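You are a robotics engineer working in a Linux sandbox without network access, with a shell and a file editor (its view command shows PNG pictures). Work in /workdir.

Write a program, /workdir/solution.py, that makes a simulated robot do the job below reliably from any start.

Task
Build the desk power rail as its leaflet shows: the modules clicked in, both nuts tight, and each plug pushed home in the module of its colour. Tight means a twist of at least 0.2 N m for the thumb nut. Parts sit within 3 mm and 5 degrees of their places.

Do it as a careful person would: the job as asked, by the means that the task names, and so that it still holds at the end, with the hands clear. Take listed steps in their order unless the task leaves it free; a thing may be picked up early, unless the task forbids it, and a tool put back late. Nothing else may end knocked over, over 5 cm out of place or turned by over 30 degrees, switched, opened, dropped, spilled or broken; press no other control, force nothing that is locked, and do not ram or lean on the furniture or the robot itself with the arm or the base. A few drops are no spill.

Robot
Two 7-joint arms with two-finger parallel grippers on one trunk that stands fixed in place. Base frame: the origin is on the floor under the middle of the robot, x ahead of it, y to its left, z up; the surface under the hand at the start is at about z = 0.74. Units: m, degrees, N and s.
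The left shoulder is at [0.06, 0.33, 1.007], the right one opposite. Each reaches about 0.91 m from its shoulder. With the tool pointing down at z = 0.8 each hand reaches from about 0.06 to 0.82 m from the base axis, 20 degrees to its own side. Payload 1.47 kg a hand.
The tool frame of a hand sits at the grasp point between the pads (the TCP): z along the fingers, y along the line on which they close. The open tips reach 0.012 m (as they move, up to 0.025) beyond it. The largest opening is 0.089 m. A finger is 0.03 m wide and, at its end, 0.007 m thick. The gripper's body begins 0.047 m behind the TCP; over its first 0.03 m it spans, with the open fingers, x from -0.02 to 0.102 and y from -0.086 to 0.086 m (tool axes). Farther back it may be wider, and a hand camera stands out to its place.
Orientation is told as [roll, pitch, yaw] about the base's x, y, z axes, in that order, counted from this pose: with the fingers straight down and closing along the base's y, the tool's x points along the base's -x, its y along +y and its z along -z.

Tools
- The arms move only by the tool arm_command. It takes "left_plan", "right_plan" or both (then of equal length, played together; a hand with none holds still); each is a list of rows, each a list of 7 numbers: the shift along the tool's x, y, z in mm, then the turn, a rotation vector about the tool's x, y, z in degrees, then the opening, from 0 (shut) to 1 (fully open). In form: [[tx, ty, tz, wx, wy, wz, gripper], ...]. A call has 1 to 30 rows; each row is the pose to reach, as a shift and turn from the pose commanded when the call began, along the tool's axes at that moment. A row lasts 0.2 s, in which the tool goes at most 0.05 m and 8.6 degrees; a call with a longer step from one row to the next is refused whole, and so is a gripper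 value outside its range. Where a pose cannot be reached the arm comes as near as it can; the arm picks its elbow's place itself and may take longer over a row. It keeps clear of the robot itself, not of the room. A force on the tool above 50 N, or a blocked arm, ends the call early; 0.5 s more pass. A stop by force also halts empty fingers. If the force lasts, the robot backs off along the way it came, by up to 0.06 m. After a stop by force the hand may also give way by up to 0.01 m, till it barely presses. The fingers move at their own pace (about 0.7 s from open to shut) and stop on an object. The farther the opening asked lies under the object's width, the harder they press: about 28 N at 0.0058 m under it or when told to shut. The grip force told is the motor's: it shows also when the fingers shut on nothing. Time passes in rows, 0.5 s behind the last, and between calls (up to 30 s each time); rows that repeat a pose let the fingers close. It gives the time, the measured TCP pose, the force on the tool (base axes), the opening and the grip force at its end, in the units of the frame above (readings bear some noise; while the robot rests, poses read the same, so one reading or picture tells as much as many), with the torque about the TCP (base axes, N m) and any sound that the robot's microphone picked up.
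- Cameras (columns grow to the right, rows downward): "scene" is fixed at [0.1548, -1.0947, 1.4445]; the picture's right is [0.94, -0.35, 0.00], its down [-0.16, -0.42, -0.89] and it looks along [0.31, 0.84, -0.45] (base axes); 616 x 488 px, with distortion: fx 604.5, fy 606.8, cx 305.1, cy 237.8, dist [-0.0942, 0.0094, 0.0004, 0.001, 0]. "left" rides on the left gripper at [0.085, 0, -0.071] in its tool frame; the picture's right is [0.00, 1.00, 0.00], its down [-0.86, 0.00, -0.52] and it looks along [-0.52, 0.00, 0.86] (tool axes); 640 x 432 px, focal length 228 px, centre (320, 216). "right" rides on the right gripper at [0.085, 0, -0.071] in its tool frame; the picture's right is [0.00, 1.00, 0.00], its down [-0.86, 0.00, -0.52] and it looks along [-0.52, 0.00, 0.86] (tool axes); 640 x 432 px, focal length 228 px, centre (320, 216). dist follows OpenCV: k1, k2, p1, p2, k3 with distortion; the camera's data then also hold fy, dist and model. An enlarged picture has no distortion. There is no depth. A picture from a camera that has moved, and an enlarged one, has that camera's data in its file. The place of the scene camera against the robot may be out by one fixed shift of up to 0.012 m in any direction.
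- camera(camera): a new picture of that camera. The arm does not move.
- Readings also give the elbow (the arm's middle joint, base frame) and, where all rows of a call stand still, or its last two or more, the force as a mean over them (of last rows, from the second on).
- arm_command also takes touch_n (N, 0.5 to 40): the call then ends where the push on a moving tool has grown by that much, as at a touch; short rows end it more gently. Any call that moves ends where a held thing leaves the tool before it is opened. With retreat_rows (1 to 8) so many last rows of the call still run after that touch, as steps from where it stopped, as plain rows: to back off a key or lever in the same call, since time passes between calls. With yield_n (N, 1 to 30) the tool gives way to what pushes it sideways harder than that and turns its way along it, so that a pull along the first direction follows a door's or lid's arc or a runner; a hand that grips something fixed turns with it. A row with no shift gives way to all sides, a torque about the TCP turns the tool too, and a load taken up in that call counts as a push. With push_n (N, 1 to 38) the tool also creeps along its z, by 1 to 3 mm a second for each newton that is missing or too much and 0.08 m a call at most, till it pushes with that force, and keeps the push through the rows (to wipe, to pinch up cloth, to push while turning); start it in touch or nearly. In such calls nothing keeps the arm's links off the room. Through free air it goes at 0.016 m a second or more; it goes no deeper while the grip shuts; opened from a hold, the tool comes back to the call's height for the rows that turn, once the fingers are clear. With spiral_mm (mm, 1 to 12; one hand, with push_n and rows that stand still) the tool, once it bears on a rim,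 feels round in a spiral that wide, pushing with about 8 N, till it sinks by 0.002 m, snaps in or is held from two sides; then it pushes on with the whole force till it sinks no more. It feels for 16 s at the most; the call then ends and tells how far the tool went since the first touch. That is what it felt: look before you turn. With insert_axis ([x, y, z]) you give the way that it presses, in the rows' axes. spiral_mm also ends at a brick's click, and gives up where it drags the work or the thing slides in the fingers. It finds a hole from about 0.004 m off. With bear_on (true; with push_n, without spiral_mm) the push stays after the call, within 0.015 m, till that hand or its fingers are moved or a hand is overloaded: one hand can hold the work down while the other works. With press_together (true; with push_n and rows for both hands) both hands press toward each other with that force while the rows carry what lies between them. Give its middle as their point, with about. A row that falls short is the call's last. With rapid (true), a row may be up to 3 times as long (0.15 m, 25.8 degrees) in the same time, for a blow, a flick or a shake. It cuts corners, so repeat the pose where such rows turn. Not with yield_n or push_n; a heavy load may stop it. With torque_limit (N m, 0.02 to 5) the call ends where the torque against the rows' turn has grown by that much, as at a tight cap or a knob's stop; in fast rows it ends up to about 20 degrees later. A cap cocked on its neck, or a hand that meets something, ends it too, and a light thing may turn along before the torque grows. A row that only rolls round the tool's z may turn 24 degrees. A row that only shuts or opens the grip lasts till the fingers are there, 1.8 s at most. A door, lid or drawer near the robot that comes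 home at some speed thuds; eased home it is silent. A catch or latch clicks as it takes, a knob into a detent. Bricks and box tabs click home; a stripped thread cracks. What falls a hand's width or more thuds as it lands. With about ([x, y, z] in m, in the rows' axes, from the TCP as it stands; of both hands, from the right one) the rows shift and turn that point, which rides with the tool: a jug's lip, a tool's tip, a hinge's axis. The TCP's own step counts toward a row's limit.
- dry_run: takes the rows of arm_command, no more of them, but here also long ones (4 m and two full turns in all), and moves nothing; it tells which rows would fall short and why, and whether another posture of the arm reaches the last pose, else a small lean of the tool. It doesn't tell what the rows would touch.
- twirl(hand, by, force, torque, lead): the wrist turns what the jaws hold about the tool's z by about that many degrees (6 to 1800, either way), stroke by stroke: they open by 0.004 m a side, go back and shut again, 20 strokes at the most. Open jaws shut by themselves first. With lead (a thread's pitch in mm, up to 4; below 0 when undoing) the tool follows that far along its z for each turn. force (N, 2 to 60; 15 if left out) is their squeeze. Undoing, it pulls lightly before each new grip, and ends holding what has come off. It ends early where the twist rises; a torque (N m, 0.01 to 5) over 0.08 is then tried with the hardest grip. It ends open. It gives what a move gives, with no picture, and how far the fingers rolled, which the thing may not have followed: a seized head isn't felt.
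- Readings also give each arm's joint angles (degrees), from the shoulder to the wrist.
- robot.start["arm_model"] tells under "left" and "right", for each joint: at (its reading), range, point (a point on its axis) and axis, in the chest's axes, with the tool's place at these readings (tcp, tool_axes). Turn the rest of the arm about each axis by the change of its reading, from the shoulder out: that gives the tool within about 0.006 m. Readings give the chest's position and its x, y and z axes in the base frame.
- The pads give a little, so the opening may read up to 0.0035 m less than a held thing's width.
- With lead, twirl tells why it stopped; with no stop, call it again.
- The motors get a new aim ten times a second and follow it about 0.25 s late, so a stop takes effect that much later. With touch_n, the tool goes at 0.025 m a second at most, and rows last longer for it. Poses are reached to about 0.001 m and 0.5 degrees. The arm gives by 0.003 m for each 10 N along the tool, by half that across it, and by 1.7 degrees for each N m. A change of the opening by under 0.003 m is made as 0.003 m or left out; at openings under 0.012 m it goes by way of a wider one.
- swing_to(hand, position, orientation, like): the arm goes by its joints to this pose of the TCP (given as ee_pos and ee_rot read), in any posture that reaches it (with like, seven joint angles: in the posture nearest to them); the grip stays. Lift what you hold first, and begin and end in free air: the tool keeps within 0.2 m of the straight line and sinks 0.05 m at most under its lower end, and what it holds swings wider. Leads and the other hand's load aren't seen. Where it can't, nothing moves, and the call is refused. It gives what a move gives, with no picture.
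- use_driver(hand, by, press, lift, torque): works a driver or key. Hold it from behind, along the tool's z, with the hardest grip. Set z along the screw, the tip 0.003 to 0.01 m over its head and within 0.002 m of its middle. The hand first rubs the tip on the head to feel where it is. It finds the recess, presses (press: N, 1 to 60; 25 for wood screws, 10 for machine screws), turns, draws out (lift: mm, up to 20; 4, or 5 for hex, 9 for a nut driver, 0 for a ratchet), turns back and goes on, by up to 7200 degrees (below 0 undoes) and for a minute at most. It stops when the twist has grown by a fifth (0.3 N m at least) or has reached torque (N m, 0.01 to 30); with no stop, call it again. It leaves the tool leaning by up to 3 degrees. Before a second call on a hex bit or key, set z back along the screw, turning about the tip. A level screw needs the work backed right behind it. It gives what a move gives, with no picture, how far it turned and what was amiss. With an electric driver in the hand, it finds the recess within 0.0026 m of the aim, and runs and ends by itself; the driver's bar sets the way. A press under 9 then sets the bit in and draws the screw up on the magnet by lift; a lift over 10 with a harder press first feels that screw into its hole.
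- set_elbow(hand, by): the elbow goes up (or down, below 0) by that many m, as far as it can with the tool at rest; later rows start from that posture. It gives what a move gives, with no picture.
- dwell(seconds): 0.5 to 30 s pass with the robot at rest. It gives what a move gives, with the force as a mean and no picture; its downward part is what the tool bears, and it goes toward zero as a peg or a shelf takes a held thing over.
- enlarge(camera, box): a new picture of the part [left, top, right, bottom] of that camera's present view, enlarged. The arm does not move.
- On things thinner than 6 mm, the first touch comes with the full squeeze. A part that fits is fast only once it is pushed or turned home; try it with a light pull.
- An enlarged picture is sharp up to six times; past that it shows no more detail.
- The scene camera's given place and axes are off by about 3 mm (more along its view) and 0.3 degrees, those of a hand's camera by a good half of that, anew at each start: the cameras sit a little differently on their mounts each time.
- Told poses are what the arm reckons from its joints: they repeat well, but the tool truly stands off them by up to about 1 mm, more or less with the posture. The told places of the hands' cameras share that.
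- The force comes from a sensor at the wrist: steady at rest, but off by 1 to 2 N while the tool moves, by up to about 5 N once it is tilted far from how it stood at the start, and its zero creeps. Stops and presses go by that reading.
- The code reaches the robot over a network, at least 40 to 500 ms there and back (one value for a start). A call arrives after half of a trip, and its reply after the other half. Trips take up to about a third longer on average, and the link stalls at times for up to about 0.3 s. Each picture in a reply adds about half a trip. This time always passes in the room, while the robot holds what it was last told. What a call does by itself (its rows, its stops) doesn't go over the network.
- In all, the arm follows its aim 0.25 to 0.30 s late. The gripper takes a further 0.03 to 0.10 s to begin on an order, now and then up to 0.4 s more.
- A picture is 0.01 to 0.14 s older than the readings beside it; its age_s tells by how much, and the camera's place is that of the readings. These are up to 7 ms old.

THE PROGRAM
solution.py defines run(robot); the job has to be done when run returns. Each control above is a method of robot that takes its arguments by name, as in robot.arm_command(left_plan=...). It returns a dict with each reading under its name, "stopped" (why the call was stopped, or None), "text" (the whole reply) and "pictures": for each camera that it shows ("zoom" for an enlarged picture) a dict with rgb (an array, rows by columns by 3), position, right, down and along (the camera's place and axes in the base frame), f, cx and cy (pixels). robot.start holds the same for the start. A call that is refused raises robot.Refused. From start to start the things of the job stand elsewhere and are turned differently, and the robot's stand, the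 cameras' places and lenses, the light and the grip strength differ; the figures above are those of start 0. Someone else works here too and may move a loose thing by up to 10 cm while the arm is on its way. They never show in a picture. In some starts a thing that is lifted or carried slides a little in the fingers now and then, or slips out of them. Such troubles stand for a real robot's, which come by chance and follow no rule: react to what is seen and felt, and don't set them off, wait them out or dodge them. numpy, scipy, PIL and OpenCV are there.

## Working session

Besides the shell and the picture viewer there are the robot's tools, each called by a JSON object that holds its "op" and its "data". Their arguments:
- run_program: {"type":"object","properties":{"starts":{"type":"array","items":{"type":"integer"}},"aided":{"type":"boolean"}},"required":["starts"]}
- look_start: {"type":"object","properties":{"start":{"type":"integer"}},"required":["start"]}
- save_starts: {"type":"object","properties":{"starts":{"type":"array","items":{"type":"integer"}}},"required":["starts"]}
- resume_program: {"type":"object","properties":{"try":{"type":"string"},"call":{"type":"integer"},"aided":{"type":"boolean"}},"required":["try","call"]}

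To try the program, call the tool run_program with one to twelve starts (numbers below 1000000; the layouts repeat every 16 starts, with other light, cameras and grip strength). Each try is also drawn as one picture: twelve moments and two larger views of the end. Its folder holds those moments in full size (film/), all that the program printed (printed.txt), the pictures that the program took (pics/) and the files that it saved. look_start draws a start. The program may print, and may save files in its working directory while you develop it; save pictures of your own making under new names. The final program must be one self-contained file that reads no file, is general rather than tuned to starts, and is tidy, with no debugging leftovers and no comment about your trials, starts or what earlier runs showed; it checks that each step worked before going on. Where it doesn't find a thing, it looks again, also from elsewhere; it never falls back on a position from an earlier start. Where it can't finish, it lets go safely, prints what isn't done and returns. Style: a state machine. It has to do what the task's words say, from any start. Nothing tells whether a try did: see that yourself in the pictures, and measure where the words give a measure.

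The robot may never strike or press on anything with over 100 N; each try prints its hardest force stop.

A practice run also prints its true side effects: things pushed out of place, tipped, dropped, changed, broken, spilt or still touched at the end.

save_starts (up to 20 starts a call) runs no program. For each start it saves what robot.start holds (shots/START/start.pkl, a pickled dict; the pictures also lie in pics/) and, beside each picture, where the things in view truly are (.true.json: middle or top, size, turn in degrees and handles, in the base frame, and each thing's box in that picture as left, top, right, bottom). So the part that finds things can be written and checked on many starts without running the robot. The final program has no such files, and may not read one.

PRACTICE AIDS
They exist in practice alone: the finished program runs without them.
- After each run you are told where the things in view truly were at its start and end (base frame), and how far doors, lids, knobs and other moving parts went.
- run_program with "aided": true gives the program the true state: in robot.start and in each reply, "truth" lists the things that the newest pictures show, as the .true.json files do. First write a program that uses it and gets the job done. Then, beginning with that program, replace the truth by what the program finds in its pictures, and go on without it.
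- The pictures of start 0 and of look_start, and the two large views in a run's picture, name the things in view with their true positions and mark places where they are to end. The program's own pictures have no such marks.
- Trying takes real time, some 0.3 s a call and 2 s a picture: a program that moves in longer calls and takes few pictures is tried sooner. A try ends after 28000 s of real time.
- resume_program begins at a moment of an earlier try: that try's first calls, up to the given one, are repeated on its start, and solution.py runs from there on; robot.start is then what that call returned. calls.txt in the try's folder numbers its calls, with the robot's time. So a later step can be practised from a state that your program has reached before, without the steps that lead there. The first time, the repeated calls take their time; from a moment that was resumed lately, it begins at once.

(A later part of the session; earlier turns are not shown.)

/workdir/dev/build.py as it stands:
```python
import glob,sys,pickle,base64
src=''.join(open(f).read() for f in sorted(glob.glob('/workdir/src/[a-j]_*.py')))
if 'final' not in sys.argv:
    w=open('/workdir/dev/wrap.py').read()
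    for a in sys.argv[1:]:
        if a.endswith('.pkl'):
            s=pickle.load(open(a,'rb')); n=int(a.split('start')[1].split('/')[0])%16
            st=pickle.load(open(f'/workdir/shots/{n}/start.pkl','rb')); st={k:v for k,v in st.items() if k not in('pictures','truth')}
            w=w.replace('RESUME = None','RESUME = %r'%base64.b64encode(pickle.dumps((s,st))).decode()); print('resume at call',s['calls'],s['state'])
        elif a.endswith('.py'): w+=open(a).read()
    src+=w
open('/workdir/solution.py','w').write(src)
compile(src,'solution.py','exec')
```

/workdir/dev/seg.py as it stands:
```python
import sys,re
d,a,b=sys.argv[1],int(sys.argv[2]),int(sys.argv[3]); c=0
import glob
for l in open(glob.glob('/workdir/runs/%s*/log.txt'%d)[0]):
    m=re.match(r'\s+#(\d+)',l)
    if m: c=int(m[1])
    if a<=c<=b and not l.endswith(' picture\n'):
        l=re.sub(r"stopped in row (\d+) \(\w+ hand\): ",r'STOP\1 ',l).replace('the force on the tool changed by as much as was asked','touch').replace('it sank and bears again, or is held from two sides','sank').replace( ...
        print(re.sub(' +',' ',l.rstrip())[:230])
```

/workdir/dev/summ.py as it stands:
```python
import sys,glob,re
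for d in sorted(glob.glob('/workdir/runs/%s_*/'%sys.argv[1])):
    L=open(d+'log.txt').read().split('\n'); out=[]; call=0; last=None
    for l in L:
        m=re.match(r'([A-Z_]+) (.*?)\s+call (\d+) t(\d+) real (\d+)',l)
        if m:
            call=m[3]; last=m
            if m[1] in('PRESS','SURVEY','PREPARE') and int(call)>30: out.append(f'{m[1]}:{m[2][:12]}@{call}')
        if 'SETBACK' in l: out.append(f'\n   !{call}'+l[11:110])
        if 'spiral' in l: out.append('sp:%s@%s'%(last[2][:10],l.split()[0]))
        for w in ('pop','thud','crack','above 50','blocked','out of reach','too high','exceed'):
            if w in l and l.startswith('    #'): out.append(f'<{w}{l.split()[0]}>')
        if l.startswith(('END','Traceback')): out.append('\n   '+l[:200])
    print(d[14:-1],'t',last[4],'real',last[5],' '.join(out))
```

```bash
cd /workdir && cat dev/wrap.py; cat dev/x_short.py
```

```text
# ---- development logging
import pickle, time, traceback, os
_LOG = open('log.txt', 'w')
_S = dict(calls=0, job=None, truth={}, t0=time.time())
np.set_printoptions(precision=1, suppress=True, linewidth=250)
def say(*a): print(*a, file=_LOG, flush=True)
def _notes(reply):
    return [l[:150] for l in reply['text'].split('\n') if l and not l.startswith(('left_', 'right_', 'time', 'chest')) and 'joints allow' not in l]
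def _p(T): return '%s r%s' % (T[:3, 3] / MM, rotvec(T[:3, :3]))
_call = Link.__call__
def _logged(self, name, **k):
    _S['calls'] += 1
    r = _call(self, name, **k)
    job = _S['job']
    for t in r.get('truth', []): _S['truth'].setdefault(t['name'], {}); _S['last'] = r['truth']
    if name in ('camera', 'enlarge'): return r
    side = k.get('hand') or ('left' if 'left_plan' in k else 'right')
    g = lambda n: r[f'{side}_{n}']
    opts = {a: (np.round(b, 2).tolist() if not isinstance(b, str) else b) for a, b in k.items() if not a.endswith('_plan') and a not in ('hand', 'like', 'position', 'orientation', 'insert_axis')}
    n = [x.replace('; the commanded pose', '|').split('|')[0] for x in _notes(r)]
    say('    #%d t%.0f %s %s%s %s' % (_S['calls'], r['time'], side[0], name[:3], len(k.get(side + '_plan', [])), opts or ''), np.array(g('ee_pos')) / MM, g('ee_rot'), 'F', g('contact_force'), 'gap %.1f' % (g('finger_gap') / MM), 'J', np.round(g('joint angles')).astype(int).tolist(), n or '')
    return r
Link.__call__ = _logged
_wrap = Arm.wrap
def _keep(self, shot):
    p = _wrap(self, shot); p.name = 'p%04d' % _S['calls']
    pickle.dump(dict(f=p.f, cx=p.centre[0], cy=p.centre[1], camera=p.camera, tool=p.tool, gap=p.gap, balance=self.balance, extra=_S.pop('last', None),
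                     png=cv2.imencode('.png', p.rgb[:, :, ::-1])[1].tobytes()), open(p.name + '.pkl', 'wb'))
    say('    #%d picture' % _S['calls'])
    return p
Arm.wrap = _keep
def _snapshot(job, state):
    b = job.bench; ix = lambda p: None if p is None else b.parts.index(p)
    return dict(state=state.name, rail=b.rail, parts=[{k: v for k, v in vars(p).items() if k not in ('shape', 'looks')} for p in b.parts],
                arms=[{k: (v if k != 'told_mounts' else v[-20:]) for k, v in vars(a).items() if k not in ('link', 'chain')} for a in job.arms], arm=job.arms.index(job.arm), part=ix(job.part),
                move=None if job.move is None else (ix(job.move.part), job.arms.index(job.move.arm), *job.move[2:]), whim=job.planner.whim,
                job={k: v for k, v in vars(job).items() if k not in ('link', 'bench', 'arms', 'planner', 'arm', 'part', 'move')}, calls=_S['calls'])
def _restore(job, s):
    b = job.bench; b.rail = s['rail']
    for p, d in zip(b.parts, s['parts']): vars(p).update(d)
    for a, d in zip(job.arms, s['arms']): vars(a).update(d)
    job.arm = job.arms[s['arm']]; job.part = None if s['part'] is None else b.parts[s['part']]
    job.move = None if s['move'] is None else Move(b.parts[s['move'][0]], job.arms[s['move'][1]], *s['move'][2:])
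    job.planner.whim = s['whim']; vars(job).update(s['job']); _S['calls'] = s['calls']
    return State[s['state']]
def _state(state):
    f = getattr(Job, state.name.lower())
    def g(self):
        say('%s %s  call %d t%.0f real %.0f' % (state.name, self.part.name if self.part else '', _S['calls'], self.link.readings['time'], time.time() - _S['t0']))
        pickle.dump(_snapshot(self, state), open('s%04d_%s.pkl' % (_S['calls'], state.name), 'wb'))
        try: r = f(self)
        except Setback as e:
            say('  !!SETBACK', state.name, self.part.name if self.part else '', e); raise
        if state is State.PLAN and self.move:
            m = self.move; say('  move', m.part.name, m.arm.side, 'final' if m.final else 'transfer', 'w%.0f' % (m.width / MM), 'lean %.0f>%.0f' % (tilts(m.part.pose @ m.hold), tilts(m.goal @ m.hold)), 'goal', _p(m.goal))
        if state is State.LOCATE: say('  located', self.part.middle / MM, 'tilt %.0f' % angle(self.part.pose[:3, 2], Z), 'head %.0f' % heading(self.part.pose), self.part.sure_of_way)
        if state is State.FIND_RAIL: say('  rail', _p(self.bench.rail))
        if state is State.SURVEY: say('  survey', [(p.name[:10], None if p.pose is None else np.round(p.middle / MM).astype(int).tolist()) for p in self.bench.parts if not p.placed])
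        return r
    setattr(Job, state.name.lower(), g)
for _s in State:
    if _s is not State.DONE: _state(_s)
def _trace(owner, name, fmt):
    f = getattr(owner, name) if owner else globals()[name]
    def g(*a, **k):
        r = f(*a, **k); say('  ' + name, fmt(r, *a, **k)); return r
    setattr(owner, name, g) if owner else globals().__setitem__(name, g)
_trace(None, 'held_pose', lambda r, part, hold, pic: '%.2f shift(tool) %s' % (r[0], _p(inverse(pic.tool) @ r[1] @ hold)))
_trace(None, 'pose_under_hand', lambda r, part, pic, scr: '%.2f moved %s' % (r[0], (apply(r[1], part.shape.middle) - part.middle) / MM))
_trace(Bench, 'find_fascia', lambda r, *a: '%.2f %s' % (r[0], _p(r[1])))
_trace(None, 'find_rail', lambda r, pic: '%.2f %s' % (r[0], _p(r[1])))
_trace(Bench, 'sight_rail', lambda r, b, place, *a, **k: '%.2f off %s r%s' % (r[0], (apply(r[1] @ inverse(b.rail), place) - place) / MM, rotvec((inverse(b.rail) @ r[1])[:3, :3])))
_trace(Bench, 'offset_from_seat', lambda r, *a: 'None' if r is None else _p(r))
_trace(Bench, 'examine', lambda r, b, part, *a, **k: '%s %.2f %s tilt %.0f' % (part.name, r[0], apply(r[1], part.shape.middle) / MM, angle(r[1][:3, 2], Z)))
_trace(Job, 'height_over_seat', lambda r, j: '%.1f' % r)
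_trace(Arm, 'calibrate', lambda r, a: '%s %s' % (r, _p(inverse(NOMINAL_MOUNT) @ a.mount)))
_fit = fit
def fit(*a, **k):
    r = _fit(*a, **k)
    import sys
    who = sys._getframe(1).f_code.co_name
    if who in ('pick', 'locate', 'find_rail'): say('  fit', who, '%.2f' % r[1], 'moved', (apply(r[0], a[0].middle) - apply(a[1], a[0].middle)) / MM, '%.1f deg' % apart(r[0], a[1])[1])
    return r
RESUME = None
def run(robot):
    job = _S['job'] = Job(robot) if RESUME is None else None
    try:
        if RESUME is None: job.run()
        else:
            import base64
            s, first_readings = pickle.loads(base64.b64decode(RESUME))
            robot.start.update({k: v for k, v in first_readings.items() if k not in robot.start})
            job = _S['job'] = Job(robot); job.run(_restore(job, s))
    except Exception:
        say(traceback.format_exc()); raise
    say('END', job.trouble, [p.name for p in job.bench.parts if not p.placed])

_r0 = _restore
def _restore(job, s):
    st = _r0(job, s)
    if job.seat is None and job.move is not None: job.seat = job.move.goal
    _S['limit'] = s['calls'] + 125
    return st
_ch = Job.choose
def _choose(self):
    if _S['calls'] > _S.get('limit', 1e9): return State.FINISH
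    return _ch(self)
Job.choose = _choose
```

```bash
cd /workdir && python3 dev/build.py runs/021_start60/s1057_LOCATE.pkl
```

```text
resume at call 1057 LOCATE
```

{"op": "resume_program", "data": {"try": "021_start60", "call": 1057}}

```text
start 60: the program ran to its end; ended at 3051 s after 68 calls; force stops 0; side effects: none; picture: runs/022_start60/film.png
truly, at the start (base frame, m): end block middle [0.727, -0.116, 0.769], turned 44.0 degrees; end block middle [0.75, 0.006, 0.769], turned -89.0 degrees; rail fascia middle [0.625, 0.015, 0.763], turned -90.0 degrees; switch module middle [0.437, 0.308, 0.767], turned 120.0 degrees; white socket module middle [0.54, 0.275, 0.772], turned 12.0 degrees; white socket module middle [0.578, 0.361, 0.772], turned -107.0 degrees; red socket module middle [0.685, 0.382, 0.772], turned -22.0 degrees; blank module middle [0.474, -0.408, 0.754], turned -106.0 degrees; usb module middle [0.767, -0.32, 0.769], turned -2.0 degrees; phone module middle [0.639, -0.371, 0.769], turned -91.0 degrees; network module middle [0.475, -0.244, 0.769], turned -168.0 degrees; audio module middle [0.652, -0.245, 0.769], turned 17.0 degrees; video module middle [0.563, -0.344, 0.769], turned -139.0 degrees; thumb nut middle [0.589, -0.25, 0.765], turned -100.0 degrees; thumb nut middle [0.769, -0.385, 0.752], turned -12.0 degrees; red charger middle [0.71, 0.315, 0.787], turned -90.0 degrees
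truly, at the end (base frame, m): end block middle [0.529, -0.167, 0.774], turned 90.0 degrees; end block middle [0.53, 0.195, 0.774], turned 90.0 degrees; rail fascia middle [0.53, 0.014, 0.782], turned -90.0 degrees; switch module middle [0.53, 0.153, 0.779], turned -90.0 degrees; white socket module middle [0.53, 0.06, 0.777], turned 90.0 degrees; white socket module middle [0.53, 0.106, 0.777], turned 90.0 degrees; red socket module middle [0.53, 0.014, 0.777], turned -90.0 degrees; blank module middle [0.53, -0.021, 0.777], turned -90.0 degrees; usb module middle [0.53, -0.043, 0.777], turned -90.0 degrees; phone module middle [0.53, -0.067, 0.777], turned -90.0 degrees; network module middle [0.53, -0.089, 0.777], turned -90.0 degrees; audio module middle [0.53, -0.113, 0.777], turned -90.0 degrees; video module middle [0.53, -0.135, 0.777], turned -90.0 degrees; thumb nut middle [0.53, 0.196, 0.795], turned -13.0 degrees; thumb nut middle [0.53, -0.166, 0.795], turned 85.0 degrees; red charger middle [0.53, 0.014, 0.8], turned -90.0 degrees
The power rail is built.
```

```bash
cd /workdir && ls runs | tail -3 && python3 dev/seg.py 022_start60 1057 1130 | cut -c1-190 | head -90
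```

```text
021_start60
021_start61
022_start60
 #1058 t2889 l arm17 [359.2 419.7 999.7] [0.1,0.2,-179.9] F [-0.5,-1.9,0.1] gap 88.7 J [26,-41,-34,140,-22,76,5]
 #1059 t2893 r arm13 [ 481.4 -176. 902. ] [-0.1,14.8,179.8] F [-1.0,-0.5,0.7] gap 88.7 J [-12,-9,34,141,-1,32,23]
 #1061 t2897 r arm9 [482.1 -16.2 902.4] [-0.1,14.8,179.8] F [-1.0,-0.6,0.8] gap 88.7 J [-6,11,46,122,-27,42,58]
 examine network tester 0.68 [530.4 -89.1 803.4] tilt 3
 located [530.4 -89.1 803.4] tilt 3 head 90 False
PLAN network tester call 1062 t2897 real 2881
 move network tester right final w15 lean 3>0 goal [529.5 -89.8 790.3] r[ 0. 0. -89.9]
PICK network tester call 1062 t2897 real 2884
 #1063 t2906 r arm17 [533.8 -88.8 872. ] [-2.5,-0.7,-90.4] F [-1.1,-0.3,0.8] gap 30.1 J [-22,32,57,106,-29,61,-43]
 pose_under_hand 0.58 moved [ 0.1 -0.9 -0.1]
 #1065 t2909 r arm4 [532.6 -89.4 851.9] [-2.6,-0.8,-90.4] F [-1.0,-0.3,0.8] gap 30.1 J [-21,33,55,108,-31,59,-42]
 #1066 t2911 r arm6 {T: 5} [531.6 -89.7 827.4] [-2.6,-0.8,-90.4] F [-1.1,-0.3,0.9] gap 30.1 J [-20,36,54,109,-34,56,-40]
 #1067 t2912 r arm1 [531.7 -89.7 827.5] [-2.5,-0.8,-90.4] F [-0.6,-0.3,0.8] gap 16.0 J [-20,36,54,109,-34,56,-40]
 #1068 t2914 r arm2 [531.2 -89.9 830.1] [-2.7,-0.7,-90.4] F [0.8,1.1,-8.1] gap 16.0 J [-21,36,54,109,-34,57,-40]
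 #1069 t2915 r arm2 [531.8 -89.8 827.7] [-2.6,-0.9,-90.4] F [-2.3,-1.2,-0.6] gap 16.0 J [-20,36,54,109,-34,56,-40]
 #1070 t2917 r arm1 [531.8 -89.8 827.8] [-2.6,-0.8,-90.4] F [-1.1,-0.3,0.6] gap 23.2 J [-20,36,54,109,-34,56,-40]
 #1071 t2919 r arm6 [533.7 -89.2 872.4] [-2.6,-0.8,-90.4] F [-0.9,-0.3,0.4] gap 23.2 J [-22,32,57,106,-30,62,-43]
 !!SETBACK PICK network tester the network tester is caught in the rail
RECOVER network tester call 1071 t2919 real 2906
 #1072 t2921 r arm6 [536.1 -89.7 917.9] [-2.6,-0.8,-90.4] F [-1.0,-0.4,0.5] gap 23.2 J [-24,28,60,103,-26,67,-45]
CHOOSE network tester call 1072 t2921 real 2907
VERIFY network tester call 1072 t2921 real 2907
 #1073 t2926 r arm17 [453.1 -15.7 916.5] [0.1,15.0,-179.8] F [-0.8,-0.3,0.6] gap 23.2 J [-10,5,53,126,-21,42,56]
 #1074 t2928 r arm1 [453.2 -15.6 916.5] [0.1,15.0,-179.8] F [-0.8,-0.4,0.5] gap 88.7 J [-10,5,53,126,-21,42,56]
 #1076 t2931 r arm9 [ 453.4 -175.8 915.6] [0.1,15.0,-179.8] F [-1.0,-0.3,0.6] gap 88.7 J [-12,-17,35,145,6,35,19]
 sight_rail 0.60 off [ 0.3 -0.1 0.2] r[-0. -0.1 -0.3]
 offset_from_seat [-0.6 0.2 4.7] r[-2.7 -0.6 -0.1]
PRESS network tester call 1077 t2931 real 2916
 #1078 t2936 r arm9 [531. -89.1 863.5] [-0.2,0.2,-179.8] F [-0.9,-0.4,0.8] gap 0.0 J [-10,23,41,112,-19,52,40]
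 #1079 t2938 r arm5 {T: 4} [531.4 -88.7 849.6] [-0.2,0.2,-179.8] F [-0.9,-0.6,1.4] gap 0.0 J [-9,24,40,112,-20,50,41] ['STOP5 touch']
 #1080 t2940 r arm5 {P: 6} [531. -88.9 849.7] [0.1,0.0,-179.8] F [-1.6,-0.5,5.6] gap 0.0 J [-9,24,40,112,-20,51,41]
 #1081 t2942 r arm5 {P: 6} [530.6 -88.9 849.6] [0.1,0.0,-179.8] F [-1.6,-0.5,5.8] gap 0.0 J [-9,24,40,112,-20,51,41]
 #1082 t2944 r arm5 {P: 15} [529. -89.4 846.8] [0.0,0.4,-179.8] F [-1.0,-0.6,10.7] gap 0.0 J [-9,24,40,113,-20,50,41]
 #1083 t2946 r arm5 {P: 22} [528.9 -89.7 845.2] [-0.3,0.8,-179.8] F [-1.5,-0.4,22.5] gap 0.0 J [-9,24,39,114,-20,48,41] ['heard: snap']
 #1084 t2948 r arm5 {P: 2} [529.5 -89.4 845.2] [0.1,0.0,-179.8] F [-0.4,-0.3,3.3] gap 0.0 J [-9,24,39,112,-20,50,41]
 #1085 t2950 r arm6 [528.7 -89.8 889.5] [0.0,0.0,-179.8] F [-1.1,-0.4,0.4] gap 0.0 J [-10,20,41,110,-16,56,38]
VERIFY network tester call 1085 t2950 real 2948
 #1086 t2953 r arm7 [ 479.5 -147.7 921.6] [-0.2,15.0,179.8] F [-0.9,-0.4,0.4] gap 0.0 J [-16,-10,41,138,0,36,25]
 #1087 t2955 r arm1 [ 479.8 -147.4 921.7] [-0.2,15.0,179.8] F [-0.9,-0.3,0.7] gap 88.7 J [-16,-10,41,138,0,36,25]
 #1089 t2958 r arm9 [479.9 11.9 922.4] [-0.1,15.0,179.8] F [-1.0,-0.5,0.7] gap 88.7 J [-4,14,49,116,-28,47,62]
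 sight_rail 0.64 off [-0. 0.2 0.2] r[ 0. -0. -0.2]
 offset_from_seat [-0.2 0.1 0.2] r[ 0.5 0. -0.2]
CHOOSE network tester call 1090 t2958 real 2955
LOCATE video stick call 1090 t2958 real 2955
 #1091 t2965 r arm17 [ 361.1 -420.4 1001. ] [0.2,0.1,-179.9] F [-0.9,-0.2,0.7] gap 88.7 J [-24,-32,6,141,3,71,-20]
 #1092 t2969 l arm14 [647.5 226.3 903.6] [0.1,15.1,-179.6] F [-0.4,-1.2,0.5] gap 88.7 J [40,21,-32,109,13,39,2]
 #1094 t2972 l arm9 [648.5 65.6 903.3] [0.1,15.1,-179.6] F [-0.5,-1.5,0.8] gap 88.7 J [49,30,-28,95,10,44,20]
 located [710.3 144.9 793.2] tilt 0 head -90 True
PLAN video stick call 1095 t2972 real 2964
 move video stick left final w26 lean 0>0 goal [ 529.7 -135.8 790.3] r[ 0. 0. -89.9]
PICK video stick call 1095 t2972 real 2967
 #1096 t2981 l arm16 [710.9 149.1 860.2] [-0.3,-0.1,90.3] F [-0.6,-1.9,0.3] gap 39.2 J [20,48,-7,64,6,68,-77]
 pose_under_hand 0.75 moved [ 0. 0.1 -0.1]
 #1098 t2984 l arm4 [710.9 148.7 840.4] [-0.2,-0.2,90.3] F [-0.4,-1.8,0.0] gap 39.2 J [20,49,-7,66,6,65,-77]
 #1099 t2986 l arm6 {T: 5} [711. 149.1 815. ] [-0.2,-0.2,90.3] F [-0.9,-1.6,0.4] gap 39.2 J [20,51,-7,67,6,62,-77]
 #1100 t2989 l arm1 [710.7 149. 815.3] [-0.2,-0.1,90.3] F [-1.8,-1.8,1.8] gap 25.9 J [20,51,-7,67,6,62,-77]
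 #1101 t2990 l arm2 [710.5 148.5 821.3] [-0.2,-0.2,90.3] F [-0.7,-1.6,-0.1] gap 25.9 J [20,50,-7,67,6,63,-77]
 #1102 t2992 l arm4 [710.7 148.5 836.1] [-0.2,-0.1,90.3] F [-0.8,-1.5,-0.2] gap 25.9 J [20,49,-7,66,5,65,-77]
ALIGN video stick call 1102 t2992 real 2985
 #1103 t2999 l arm30 [ 530. -131.7 865.1] [-0.2,-0.1,90.3] F [-1.2,-1.4,0.2] gap 25.9 J [46,43,-3,71,2,65,-46]
 held_pose 0.72 shift(tool) [-0.4 -0. 0. ] r[ 0. -0.1 0. ]
 sight_rail 0.58 off [ 0.1 0.5 -0.4] r[-0. -0. -0.1]
 #1105 t3002 l arm3 [ 530.3 -131. 853.5] [-0.2,-0.1,90.3] F [-0.9,-1.3,0.0] gap 25.9 J [48,44,-5,72,4,64,-47]
 held_pose 0.69 shift(tool) [-0.5 0. 1. ] r[-0. -0.4 0. ]
 sight_rail 0.55 off [ 0.2 0.7 -0.4] r[-0. -0. -0.]
 #1107 t3005 l arm2 [ 530. -131.3 849.9] [-0.1,0.6,89.8] F [-0.8,-1.6,0.2] gap 25.9 J [47,44,-4,73,4,63,-48]
INSERT video stick call 1107 t3005 real 3008
 height_over_seat 21.0
 #1108 t3007 l arm5 {T: 5} [ 530.8 -131.3 836.8] [-0.1,0.5,89.8] F [-0.8,-1.2,0.4] gap 25.9 J [47,45,-4,74,4,61,-48] ['STOP5 touch']
 height_over_seat 7.9
 #1109 t3009 l arm5 {P: 8} [ 530.4 -131.1 836.6] [-0.5,0.8,89.8] F [-0.4,-0.8,7.1] gap 25.9 J [47,44,-4,75,4,60,-48]
 height_over_seat 7.7
 #1110 t3011 l arm5 {P: 8} [ 530.4 -130.9 836.6] [-0.5,0.9,89.8] F [-1.0,-1.5,6.9] gap 25.9 J [47,44,-4,75,4,60,-48]
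 #1111 t3018 l arm30 {P: 8} [ 530.3 -131.1 834.7] [-0.4,0.9,89.8] F [-1.4,-0.7,8.5] gap 25.9 J [47,44,-4,75,4,60,-48]
 height_over_seat 5.8
 height_over_seat 5.8
 #1112 t3020 l arm5 {P: 6} [ 530.3 -131. 834.7] [-0.4,0.9,89.8] F [-0.2,-1.7,5.7] gap 25.9 J [47,44,-4,75,4,60,-48]
 #1113 t3022 l arm5 {P: 15} [ 530.2 -130.8 834.4] [-0.7,1.3,89.7] F [-1.8,-0.4,13.8] gap 25.9 J [47,44,-4,76,4,59,-48]
 #1114 t3024 l arm5 {P: 22} [ 529.7 -130.5 832.5] [-1.1,1.6,89.8] F [-1.6,-0.2,20.8] gap 25.9 J [47,44,-4,77,4,58,-48]
 #1115 t3026 l arm5 {P: 28} [ 529.2 -130.3 828.1] [-1.1,1.7,89.8] F [-1.3,-0.6,24.0] gap 25.9 J [47,44,-4,78,4,57,-48] ['heard: snap']
 #1116 t3028 l arm5 {P: 2} [ 530.1 -130.8 828.2] [-0.3,0.8,89.8] F [0.1,-1.9,3.1] gap 25.9 J [47,45,-4,75,3,59,-48]
 #1117 t3030 l arm1 [ 529.5 -130.3 826.1] [0.0,0.4,89.8] F [-0.9,-1.4,0.4] gap 34.0 J [47,45,-4,75,3,60,-48]
 #1118 t3032 l arm6 [ 529.4 -130.1 871.2] [0.0,0.4,89.8] F [-1.0,-1.5,0.3] gap 34.0 J [46,42,-3,72,3,66,-47]
VERIFY video stick call 1118 t3032 real 3073
 #1119 t3037 l arm20 [358.4 419.8 998. ] [0.1,0.0,-179.7] F [-0.9,-1.5,0.3] gap 34.0 J [16,-37,-27,141,-16,74,-1]
 #1120 t3038 l arm1 [ 360.3 419.6 1000. ] [0.1,-0.1,179.8] F [-0.2,-1.8,0.4] gap 34.0 J [16,-37,-27,140,-16,74,-1]
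 #1121 t3042 r arm11 [ 466.1 -215.9 915.7] [0.1,14.9,-179.8] F [-1.1,-0.3,0.6] gap 88.7 J [-15,-17,32,146,8,35,12]
 #1123 t3045 r arm9 [465.8 -55.6 915.3] [0.1,15.0,-179.8] F [-1.1,-0.5,0.4] gap 88.7 J [-14,0,50,130,-14,39,47]
 sight_rail 0.55 off [-0.2 0.1 0.3] r[ 0. -0. -0.2]
 offset_from_seat [-0.2 0.4 0.1] r[ 0. -0.6 0. ]
```

```bash
cd /workdir && python3 dev/build.py && cp -r src /tmp/src_023
```

```text
(no output)
```

{"op": "run_program", "data": {"starts": [200,201,202,203,204,205,206]}}

```text
start 200: the program ran to its end; ended at 2123 s after 805 calls; force stops 0; side effects: none; picture: runs/023_start200/film.png
truly, at the start (base frame, m): end block middle [0.738, -0.055, 0.769], turned 39.0 degrees; end block middle [0.723, 0.043, 0.769], turned -5.0 degrees; rail fascia middle [0.625, 0.115, 0.763], turned -90.0 degrees; switch module middle [0.6, 0.455, 0.774], turned 54.0 degrees; white socket module middle [0.7, 0.495, 0.772], turned 5.0 degrees; white socket module middle [0.458, 0.305, 0.772], turned 13.0 degrees; red socket module middle [0.466, 0.486, 0.772], turned 71.0 degrees; blank module middle [0.44, -0.167, 0.762], turned 180.0 degrees; usb module middle [0.395, -0.261, 0.751], turned 158.0 degrees; phone module middle [0.757, -0.217, 0.769], turned 15.0 degrees; network module middle [0.515, -0.19, 0.769], turned 162.0 degrees; audio module middle [0.625, -0.195, 0.769], turned -94.0 degrees; video module middle [0.51, -0.25, 0.772], turned -90.0 degrees; thumb nut middle [0.656, -0.258, 0.765], turned 39.0 degrees; thumb nut middle [0.688, -0.188, 0.765], turned 125.0 degrees; red charger middle [0.71, 0.415, 0.787], turned -90.0 degrees
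truly, at the end (base frame, m): end block middle [0.53, -0.067, 0.774], turned 90.0 degrees; end block middle [0.529, 0.295, 0.774], turned -90.0 degrees; rail fascia middle [0.53, 0.114, 0.782], turned -90.0 degrees; switch module middle [0.53, 0.252, 0.779], turned -90.0 degrees; white socket module middle [0.53, 0.206, 0.777], turned -90.0 degrees; white socket module middle [0.53, 0.16, 0.777], turned 90.0 degrees; red socket module middle [0.53, 0.114, 0.777], turned -90.0 degrees; blank module middle [0.53, 0.079, 0.777], turned 90.0 degrees; usb module middle [0.53, 0.057, 0.777], turned -90.0 degrees; phone module middle [0.53, 0.034, 0.777], turned -90.0 degrees; network module middle [0.53, 0.011, 0.777], turned -90.0 degrees; audio module middle [0.53, -0.013, 0.777], turned -90.0 degrees; video module middle [0.53, -0.035, 0.777], turned -90.0 degrees; thumb nut middle [0.531, -0.066, 0.795], turned 158.0 degrees; thumb nut middle [0.529, 0.296, 0.795], turned -130.0 degrees; red charger middle [0.53, 0.114, 0.8], turned -90.0 degrees
The power rail is built.

start 201: the program ran to its end; ended at 2291 s after 995 calls; force stops 0; side effects: none; picture: runs/023_start201/film.png
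truly, at the start (base frame, m): end block middle [0.703, -0.028, 0.769], turned -152.0 degrees; end block middle [0.699, -0.176, 0.769], turned -118.0 degrees; rail fascia middle [0.625, -0.035, 0.763], turned -90.0 degrees; switch module middle [0.6, 0.23, 0.774], turned -90.0 degrees; white socket module middle [0.689, 0.331, 0.772], turned 57.0 degrees; white socket module middle [0.431, 0.355, 0.762], turned 79.0 degrees; red socket module middle [0.5, 0.275, 0.772], turned 173.0 degrees; blank module middle [0.596, -0.3, 0.769], turned 92.0 degrees; usb module middle [0.451, -0.435, 0.763], turned -103.0 degrees; phone module middle [0.53, -0.325, 0.769], turned -50.0 degrees; network module middle [0.68, -0.399, 0.769], turned -122.0 degrees; audio module middle [0.428, -0.365, 0.754], turned -178.0 degrees; video module middle [0.655, -0.336, 0.769], turned 30.0 degrees; thumb nut middle [0.755, -0.293, 0.765], turned 114.0 degrees; thumb nut middle [0.737, -0.36, 0.765], turned 81.0 degrees; red charger middle [0.71, 0.265, 0.787], turned -90.0 degrees
truly, at the end (base frame, m): end block middle [0.529, -0.217, 0.774], turned 90.0 degrees; rail fascia middle [0.529, -0.036, 0.782], turned -90.0 degrees; switch module middle [0.53, 0.102, 0.779], turned 90.0 degrees; white socket module middle [0.53, 0.01, 0.777], turned -90.0 degrees; white socket module middle [0.53, 0.056, 0.777], turned 90.0 degrees; red socket module middle [0.53, -0.036, 0.777], turned -90.0 degrees; blank module middle [0.53, -0.071, 0.777], turned 90.0 degrees; usb module middle [0.53, -0.093, 0.777], turned -90.0 degrees; phone module middle [0.529, -0.117, 0.777], turned -90.0 degrees; network module middle [0.529, -0.139, 0.777], turned -90.0 degrees; audio module middle [0.529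, -0.162, 0.777], turned -90.0 degrees; video module middle [0.529, -0.185, 0.777], turned -90.0 degrees; thumb nut middle [0.53, 0.146, 0.795], turned -164.0 degrees; thumb nut middle [0.529, -0.216, 0.795], turned -110.0 degrees; red charger middle [0.53, -0.036, 0.8], turned -90.0 degrees; orange usb stick middle [0.529, -0.093, 0.8], turned -90.0 degrees
The power rail is built.

start 202: the program ran to its end; ended at 2006 s after 843 calls; force stops 0; side effects: none; picture: runs/023_start202/film.png
truly, at the start (base frame, m): end block middle [0.598, -0.226, 0.769], turned -99.0 degrees; end block middle [0.766, -0.07, 0.769], turned 73.0 degrees; rail fascia middle [0.675, 0.015, 0.763], turned -90.0 degrees; switch module middle [0.763, 0.074, 0.774], turned 136.0 degrees; white socket module middle [0.484, 0.322, 0.763], turned 79.0 degrees; white socket module middle [0.747, 0.401, 0.772], turned 50.0 degrees; red socket module middle [0.51, 0.24, 0.772], turned 114.0 degrees; blank module middle [0.656, -0.35, 0.769], turned 126.0 degrees; usb module middle [0.468, -0.357, 0.751], turned -156.0 degrees; phone module middle [0.751, -0.427, 0.751], turned -97.0 degrees; network module middle [0.579, -0.364, 0.769], turned -95.0 degrees; audio module middle [0.512, -0.307, 0.769], turned -165.0 degrees; video module middle [0.585, -0.283, 0.769], turned 106.0 degrees; thumb nut middle [0.666, -0.281, 0.765], turned 51.0 degrees; thumb nut middle [0.808, -0.262, 0.765], turned 38.0 degrees; red charger middle [0.76, 0.315, 0.787], turned -90.0 degrees
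truly, at the end (base frame, m): end block middle [0.58, -0.166, 0.774], turned 90.0 degrees; end block middle [0.58, 0.196, 0.774], turned 90.0 degrees; rail fascia middle [0.58, 0.014, 0.782], turned -90.0 degrees; switch module middle [0.58, 0.153, 0.779], turned 90.0 degrees; white socket module middle [0.58, 0.06, 0.777], turned -90.0 degrees; white socket module middle [0.58, 0.106, 0.777], turned -90.0 degrees; red socket module middle [0.58, 0.014, 0.777], turned -90.0 degrees; blank module middle [0.58, -0.02, 0.777], turned 90.0 degrees; usb module middle [0.58, -0.043, 0.777], turned -90.0 degrees; phone module middle [0.58, -0.066, 0.777], turned -90.0 degrees; network module middle [0.58, -0.089, 0.777], turned -90.0 degrees; audio module middle [0.58, -0.112, 0.777], turned -90.0 degrees; video module middle [0.58, -0.135, 0.777], turned -90.0 degrees; thumb nut middle [0.58, -0.166, 0.795], turned 160.0 degrees; thumb nut middle [0.58, 0.196, 0.795], turned 147.0 degrees; red charger middle [0.58, 0.014, 0.8], turned -90.0 degrees
The power rail is built.

start 203: the program ran to its end; ended at 2399 s after 885 calls; force stops 0; side effects: none; picture: runs/023_start203/film.png
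truly, at the start (base frame, m): end block middle [0.751, -0.09, 0.769], turned -166.0 degrees; end block middle [0.705, -0.145, 0.769], turned -90.0 degrees; rail fascia middle [0.625, 0.065, 0.763], turned -90.0 degrees; switch module middle [0.625, 0.302, 0.774], turned -1.0 degrees; white socket module middle [0.469, 0.425, 0.772], turned 38.0 degrees; white socket module middle [0.617, 0.486, 0.763], turned -98.0 degrees; red socket module middle [0.707, 0.136, 0.772], turned 54.0 degrees; blank module middle [0.689, -0.212, 0.769], turned 125.0 degrees; usb module middle [0.535, -0.227, 0.769], turned -41.0 degrees; phone module middle [0.589, -0.311, 0.769], turned -128.0 degrees; network module middle [0.408, -0.277, 0.754], turned -152.0 degrees; audio module middle [0.692, -0.356, 0.754], turned -108.0 degrees; video module middle [0.674, -0.262, 0.769], turned -104.0 degrees; thumb nut middle [0.465, -0.192, 0.765], turned -164.0 degrees; thumb nut middle [0.738, -0.272, 0.765], turned -35.0 degrees; red charger middle [0.71, 0.365, 0.787], turned -90.0 degrees
truly, at the end (base frame, m): end block middle [0.531, 0.245, 0.774], turned -90.0 degrees; end block middle [0.529, -0.116, 0.774], turned -90.0 degrees; rail fascia middle [0.53, 0.064, 0.782], turned -90.0 degrees; switch module middle [0.53, 0.202, 0.779], turned 90.0 degrees; white socket module middle [0.53, 0.11, 0.777], turned -90.0 degrees; white socket module middle [0.53, 0.156, 0.777], turned 90.0 degrees; red socket module middle [0.53, 0.064, 0.777], turned -90.0 degrees; blank module middle [0.53, 0.03, 0.777], turned 90.0 degrees; usb module middle [0.53, 0.007, 0.777], turned -90.0 degrees; phone module middle [0.53, -0.017, 0.777], turned -90.0 degrees; network module middle [0.53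, -0.039, 0.777], turned -90.0 degrees; audio module middle [0.53, -0.062, 0.777], turned -90.0 degrees; video module middle [0.53, -0.085, 0.777], turned -90.0 degrees; thumb nut middle [0.53, 0.246, 0.795], turned -39.0 degrees; thumb nut middle [0.53, -0.116, 0.795], turned 80.0 degrees; red charger middle [0.529, 0.064, 0.8], turned -90.0 degrees
The power rail is built.

start 204: the program ran to its end; ended at 2121 s after 882 calls; force stops 0; side effects: none; picture: runs/023_start204/film.png
truly, at the start (base frame, m): end block middle [0.727, -0.116, 0.769], turned 44.0 degrees; end block middle [0.75, 0.006, 0.769], turned -89.0 degrees; rail fascia middle [0.625, 0.015, 0.763], turned -90.0 degrees; switch module middle [0.437, 0.308, 0.767], turned 120.0 degrees; white socket module middle [0.54, 0.275, 0.772], turned 12.0 degrees; white socket module middle [0.578, 0.361, 0.772], turned -107.0 degrees; red socket module middle [0.685, 0.382, 0.772], turned -22.0 degrees; blank module middle [0.474, -0.408, 0.754], turned -106.0 degrees; usb module middle [0.767, -0.32, 0.769], turned -2.0 degrees; phone module middle [0.639, -0.371, 0.769], turned -91.0 degrees; network module middle [0.475, -0.244, 0.769], turned -168.0 degrees; audio module middle [0.652, -0.245, 0.769], turned 17.0 degrees; video module middle [0.563, -0.344, 0.769], turned -139.0 degrees; thumb nut middle [0.589, -0.25, 0.765], turned -100.0 degrees; thumb nut middle [0.769, -0.385, 0.752], turned -12.0 degrees; red charger middle [0.71, 0.315, 0.787], turned -90.0 degrees
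truly, at the end (base frame, m): end block middle [0.53, -0.166, 0.774], turned 90.0 degrees; end block middle [0.529, 0.196, 0.774], turned 90.0 degrees; rail fascia middle [0.529, 0.014, 0.782], turned -90.0 degrees; switch module middle [0.529, 0.153, 0.779], turned -90.0 degrees; white socket module middle [0.529, 0.061, 0.777], turned 90.0 degrees; white socket module middle [0.529, 0.107, 0.777], turned -90.0 degrees; red socket module middle [0.529, 0.015, 0.777], turned -90.0 degrees; blank module middle [0.529, -0.02, 0.777], turned -90.0 degrees; usb module middle [0.529, -0.043, 0.777], turned -90.0 degrees; phone module middle [0.529, -0.066, 0.777], turned -90.0 degrees; network module middle [0.529, -0.089, 0.777], turned -90.0 degrees; audio module middle [0.529, -0.111, 0.777], turned -90.0 degrees; video module middle [0.529, -0.135, 0.777], turned -90.0 degrees; thumb nut middle [0.529, 0.196, 0.795], turned 159.0 degrees; thumb nut middle [0.529, -0.166, 0.795], turned 115.0 degrees; red charger middle [0.53, 0.015, 0.8], turned -90.0 degrees
The power rail is built.

start 205: the program ran to its end; ended at 1913 s after 820 calls; force stops 0; side effects: none; picture: runs/023_start205/film.png
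truly, at the start (base frame, m): end block middle [0.712, -0.03, 0.769], turned -153.0 degrees; end block middle [0.732, -0.109, 0.769], turned -8.0 degrees; rail fascia middle [0.625, -0.035, 0.763], turned -90.0 degrees; switch module middle [0.433, 0.272, 0.765], turned 170.0 degrees; white socket module middle [0.735, 0.348, 0.772], turned 76.0 degrees; white socket module middle [0.578, 0.205, 0.772], turned -87.0 degrees; red socket module middle [0.456, 0.145, 0.772], turned -9.0 degrees; blank module middle [0.757, -0.37, 0.769], turned -16.0 degrees; usb module middle [0.738, -0.444, 0.761], turned -86.0 degrees; phone module middle [0.586, -0.408, 0.769], turned -69.0 degrees; network module middle [0.461, -0.315, 0.769], turned 160.0 degrees; audio module middle [0.64, -0.32, 0.769], turned 125.0 degrees; video module middle [0.51, -0.447, 0.751], turned 93.0 degrees; thumb nut middle [0.662, -0.418, 0.765], turned -66.0 degrees; thumb nut middle [0.757, -0.195, 0.765], turned -11.0 degrees; red charger middle [0.71, 0.265, 0.787], turned -90.0 degrees
truly, at the end (base frame, m): end block middle [0.53, 0.146, 0.774], turned 90.0 degrees; end block middle [0.53, -0.216, 0.774], turned 90.0 degrees; rail fascia middle [0.53, -0.036, 0.782], turned -90.0 degrees; switch module middle [0.531, 0.103, 0.779], turned 90.0 degrees; white socket module middle [0.53, 0.057, 0.777], turned -90.0 degrees; white socket module middle [0.53, 0.011, 0.777], turned 90.0 degrees; red socket module middle [0.53, -0.035, 0.777], turned -90.0 degrees; blank module middle [0.53, -0.069, 0.777], turned -90.0 degrees; usb module middle [0.53, -0.093, 0.777], turned -90.0 degrees; phone module middle [0.53, -0.116, 0.777], turned -90.0 degrees; network module middle [0.53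, -0.139, 0.777], turned -90.0 degrees; audio module middle [0.529, -0.162, 0.777], turned -90.0 degrees; video module middle [0.529, -0.185, 0.777], turned -90.0 degrees; thumb nut middle [0.529, -0.216, 0.795], turned 40.0 degrees; thumb nut middle [0.531, 0.146, 0.795], turned -24.0 degrees; red charger middle [0.53, -0.035, 0.8], turned -90.0 degrees
The power rail is built.

start 206: the program ran to its end; ended at 2144 s after 920 calls; force stops 0; side effects: none; picture: runs/023_start206/film.png
truly, at the start (base frame, m): end block middle [0.693, -0.139, 0.769], turned 151.0 degrees; end block middle [0.698, -0.039, 0.769], turned -46.0 degrees; rail fascia middle [0.625, 0.015, 0.763], turned -90.0 degrees; switch module middle [0.389, 0.307, 0.756], turned 79.0 degrees; white socket module middle [0.469, 0.376, 0.772], turned -55.0 degrees; white socket module middle [0.622, 0.351, 0.772], turned 59.0 degrees; red socket module middle [0.441, 0.177, 0.766], turned -29.0 degrees; blank module middle [0.596, -0.373, 0.769], turned -89.0 degrees; usb module middle [0.62, -0.296, 0.769], turned 132.0 degrees; phone module middle [0.758, -0.312, 0.769], turned -15.0 degrees; network module middle [0.671, -0.321, 0.769], turned -180.0 degrees; audio module middle [0.712, -0.407, 0.754], turned -51.0 degrees; video module middle [0.464, -0.405, 0.754], turned -79.0 degrees; thumb nut middle [0.684, -0.244, 0.765], turned 54.0 degrees; thumb nut middle [0.563, -0.277, 0.765], turned 149.0 degrees; red charger middle [0.71, 0.315, 0.787], turned -90.0 degrees
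truly, at the end (base frame, m): end block middle [0.529, -0.166, 0.774], turned -90.0 degrees; rail fascia middle [0.529, 0.014, 0.782], turned -90.0 degrees; switch module middle [0.529, 0.152, 0.779], turned 90.0 degrees; white socket module middle [0.529, 0.106, 0.777], turned 90.0 degrees; white socket module middle [0.529, 0.06, 0.777], turned 90.0 degrees; red socket module middle [0.529, 0.014, 0.777], turned -90.0 degrees; blank module middle [0.529, -0.02, 0.777], turned 90.0 degrees; usb module middle [0.529, -0.043, 0.777], turned -90.0 degrees; phone module middle [0.529, -0.066, 0.777], turned -90.0 degrees; network module middle [0.529, -0.089, 0.777], turned -90.0 degrees; audio module middle [0.529, -0.112, 0.777], turned -90.0 degrees; video module middle [0.529, -0.135, 0.777], turned -90.0 degrees; thumb nut middle [0.529, 0.196, 0.795], turned -138.0 degrees; thumb nut middle [0.529, -0.166, 0.795], turned -89.0 degrees; red charger middle [0.529, 0.014, 0.8], turned -90.0 degrees; orange usb stick middle [0.529, -0.043, 0.8], turned -90.0 degrees
The power rail is built.
```

```bash
cd /workdir && python3 dev/summ.py 023 | cut -c1-250; grep -h "twi0" runs/023_*/log.txt | sed 's/.*twi0//' | cut -c1-60,150-400 | head -12
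```

```text
023_start200 t 2117 real 2938 PRESS:network modu@372 
   END None []
023_start201 t 2286 real 3077 
   !182 PICK blank module the blank module has moved 
   !188 LOCATE blank module the blank module is not where it was seen SURVEY:blank module@194 PRESS:network modu@422 
   !588 PICK fascia the part slipped from the fingers SURVEY:fascia@596 
   !661 ALIGN first thumb nut the part slipped from the fingers SURVEY:first thumb @663 
   !730 ALIGN second thumb nut the part slipped from the fingers SURVEY:second thumb@732 
   !758 PICK second thumb nut the part slipped from the fingers SURVEY:second thumb@766 
   !796 ALIGN second thumb nut the part slipped from the fingers SURVEY:second thumb@798 
   END could not line the part up over its seat: the part slipped from the fingers []
023_start202 t 2001 real 2658 
   !134 PICK red socket module the red socket module has moved 
   !137 LOCATE red socket module the red socket module is not where it was seen SURVEY:red socket m@143 
   END could not look closely at the part: the red socket module is not where it was seen []
023_start203 t 2393 real 3277 PRESS:network modu@418 
   END None []
023_start204 t 2116 real 2837 PRESS:blank module@224 
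   END None []
023_start205 t 1908 real 2590 
   END None []
023_start206 t 2139 real 3036 
   !92 ALIGN switch module the part slipped from the fingers SURVEY:switch modul@94 
   END could not line the part up over its seat: the part slipped from the fingers []
 {'by': 1800, 'lead': 1.0, 'torque': 0.3} [529.1 295.7 817. s rolled: 1210.0', 'strokes: 7']
 {'by': 1800, 'lead': 1.0, 'torque': 0.3} [529.2 296.  817.2ingers rolled: 920.0', 'strokes: 6']
 {'by': 1800, 'lead': 1.0, 'torque': 0.3} [530.5 294.8 820.7ers rolled: 9.0', 'strokes: 2', 'stopped: the twist at the wrist rose to the torque asked for']
 {'by': 1800, 'lead': 1.0, 'torque': 0.3} [531.9 -66.8 817.3s rolled: 1160.0', 'strokes: 7']
 {'by': 1800, 'lead': 1.0, 'torque': 0.3} [531.5 -66.6 820. ers rolled: 852.0', 'strokes: 7']
 {'by': 1800, 'lead': 1.0, 'torque': 0.3} [531.  -67.  820.2 rolled: 147.0', 'strokes: 3', 'stopped: the twist at the wrist rose to the torque asked for']
 {'by': 180, 'lead': 1.0, 'torque': 0.3} [529.7 295.3 821.5] rolled: 19.0', 'strokes: 2', 'stopped: the twist at the wrist rose to the torque asked for']
 {'by': 1800, 'lead': 1.0, 'torque': 0.3} [529.8 147.2 817.  rolled: 1160.0', 'strokes: 7']
 {'by': 1800, 'lead': 1.0, 'torque': 0.3} [530.1 147.2 818.5 rolled: 900.0', 'strokes: 6']
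 {'by': 1800, 'lead': 1.0, 'torque': 0.3} [530.  147.3 820.9olled: 84.0', 'strokes: 3', 'stopped: the twist at the wrist rose to the torque asked for']
 {'by': 1800, 'lead': 1.0, 'torque': 0.3} [ 530.2 -215.5  81ers rolled: 1180.0', 'strokes: 7']
 {'by': 1800, 'lead': 1.0, 'torque': 0.3} [ 530.2 -215.6  81gers rolled: 900.0', 'strokes: 6']
```

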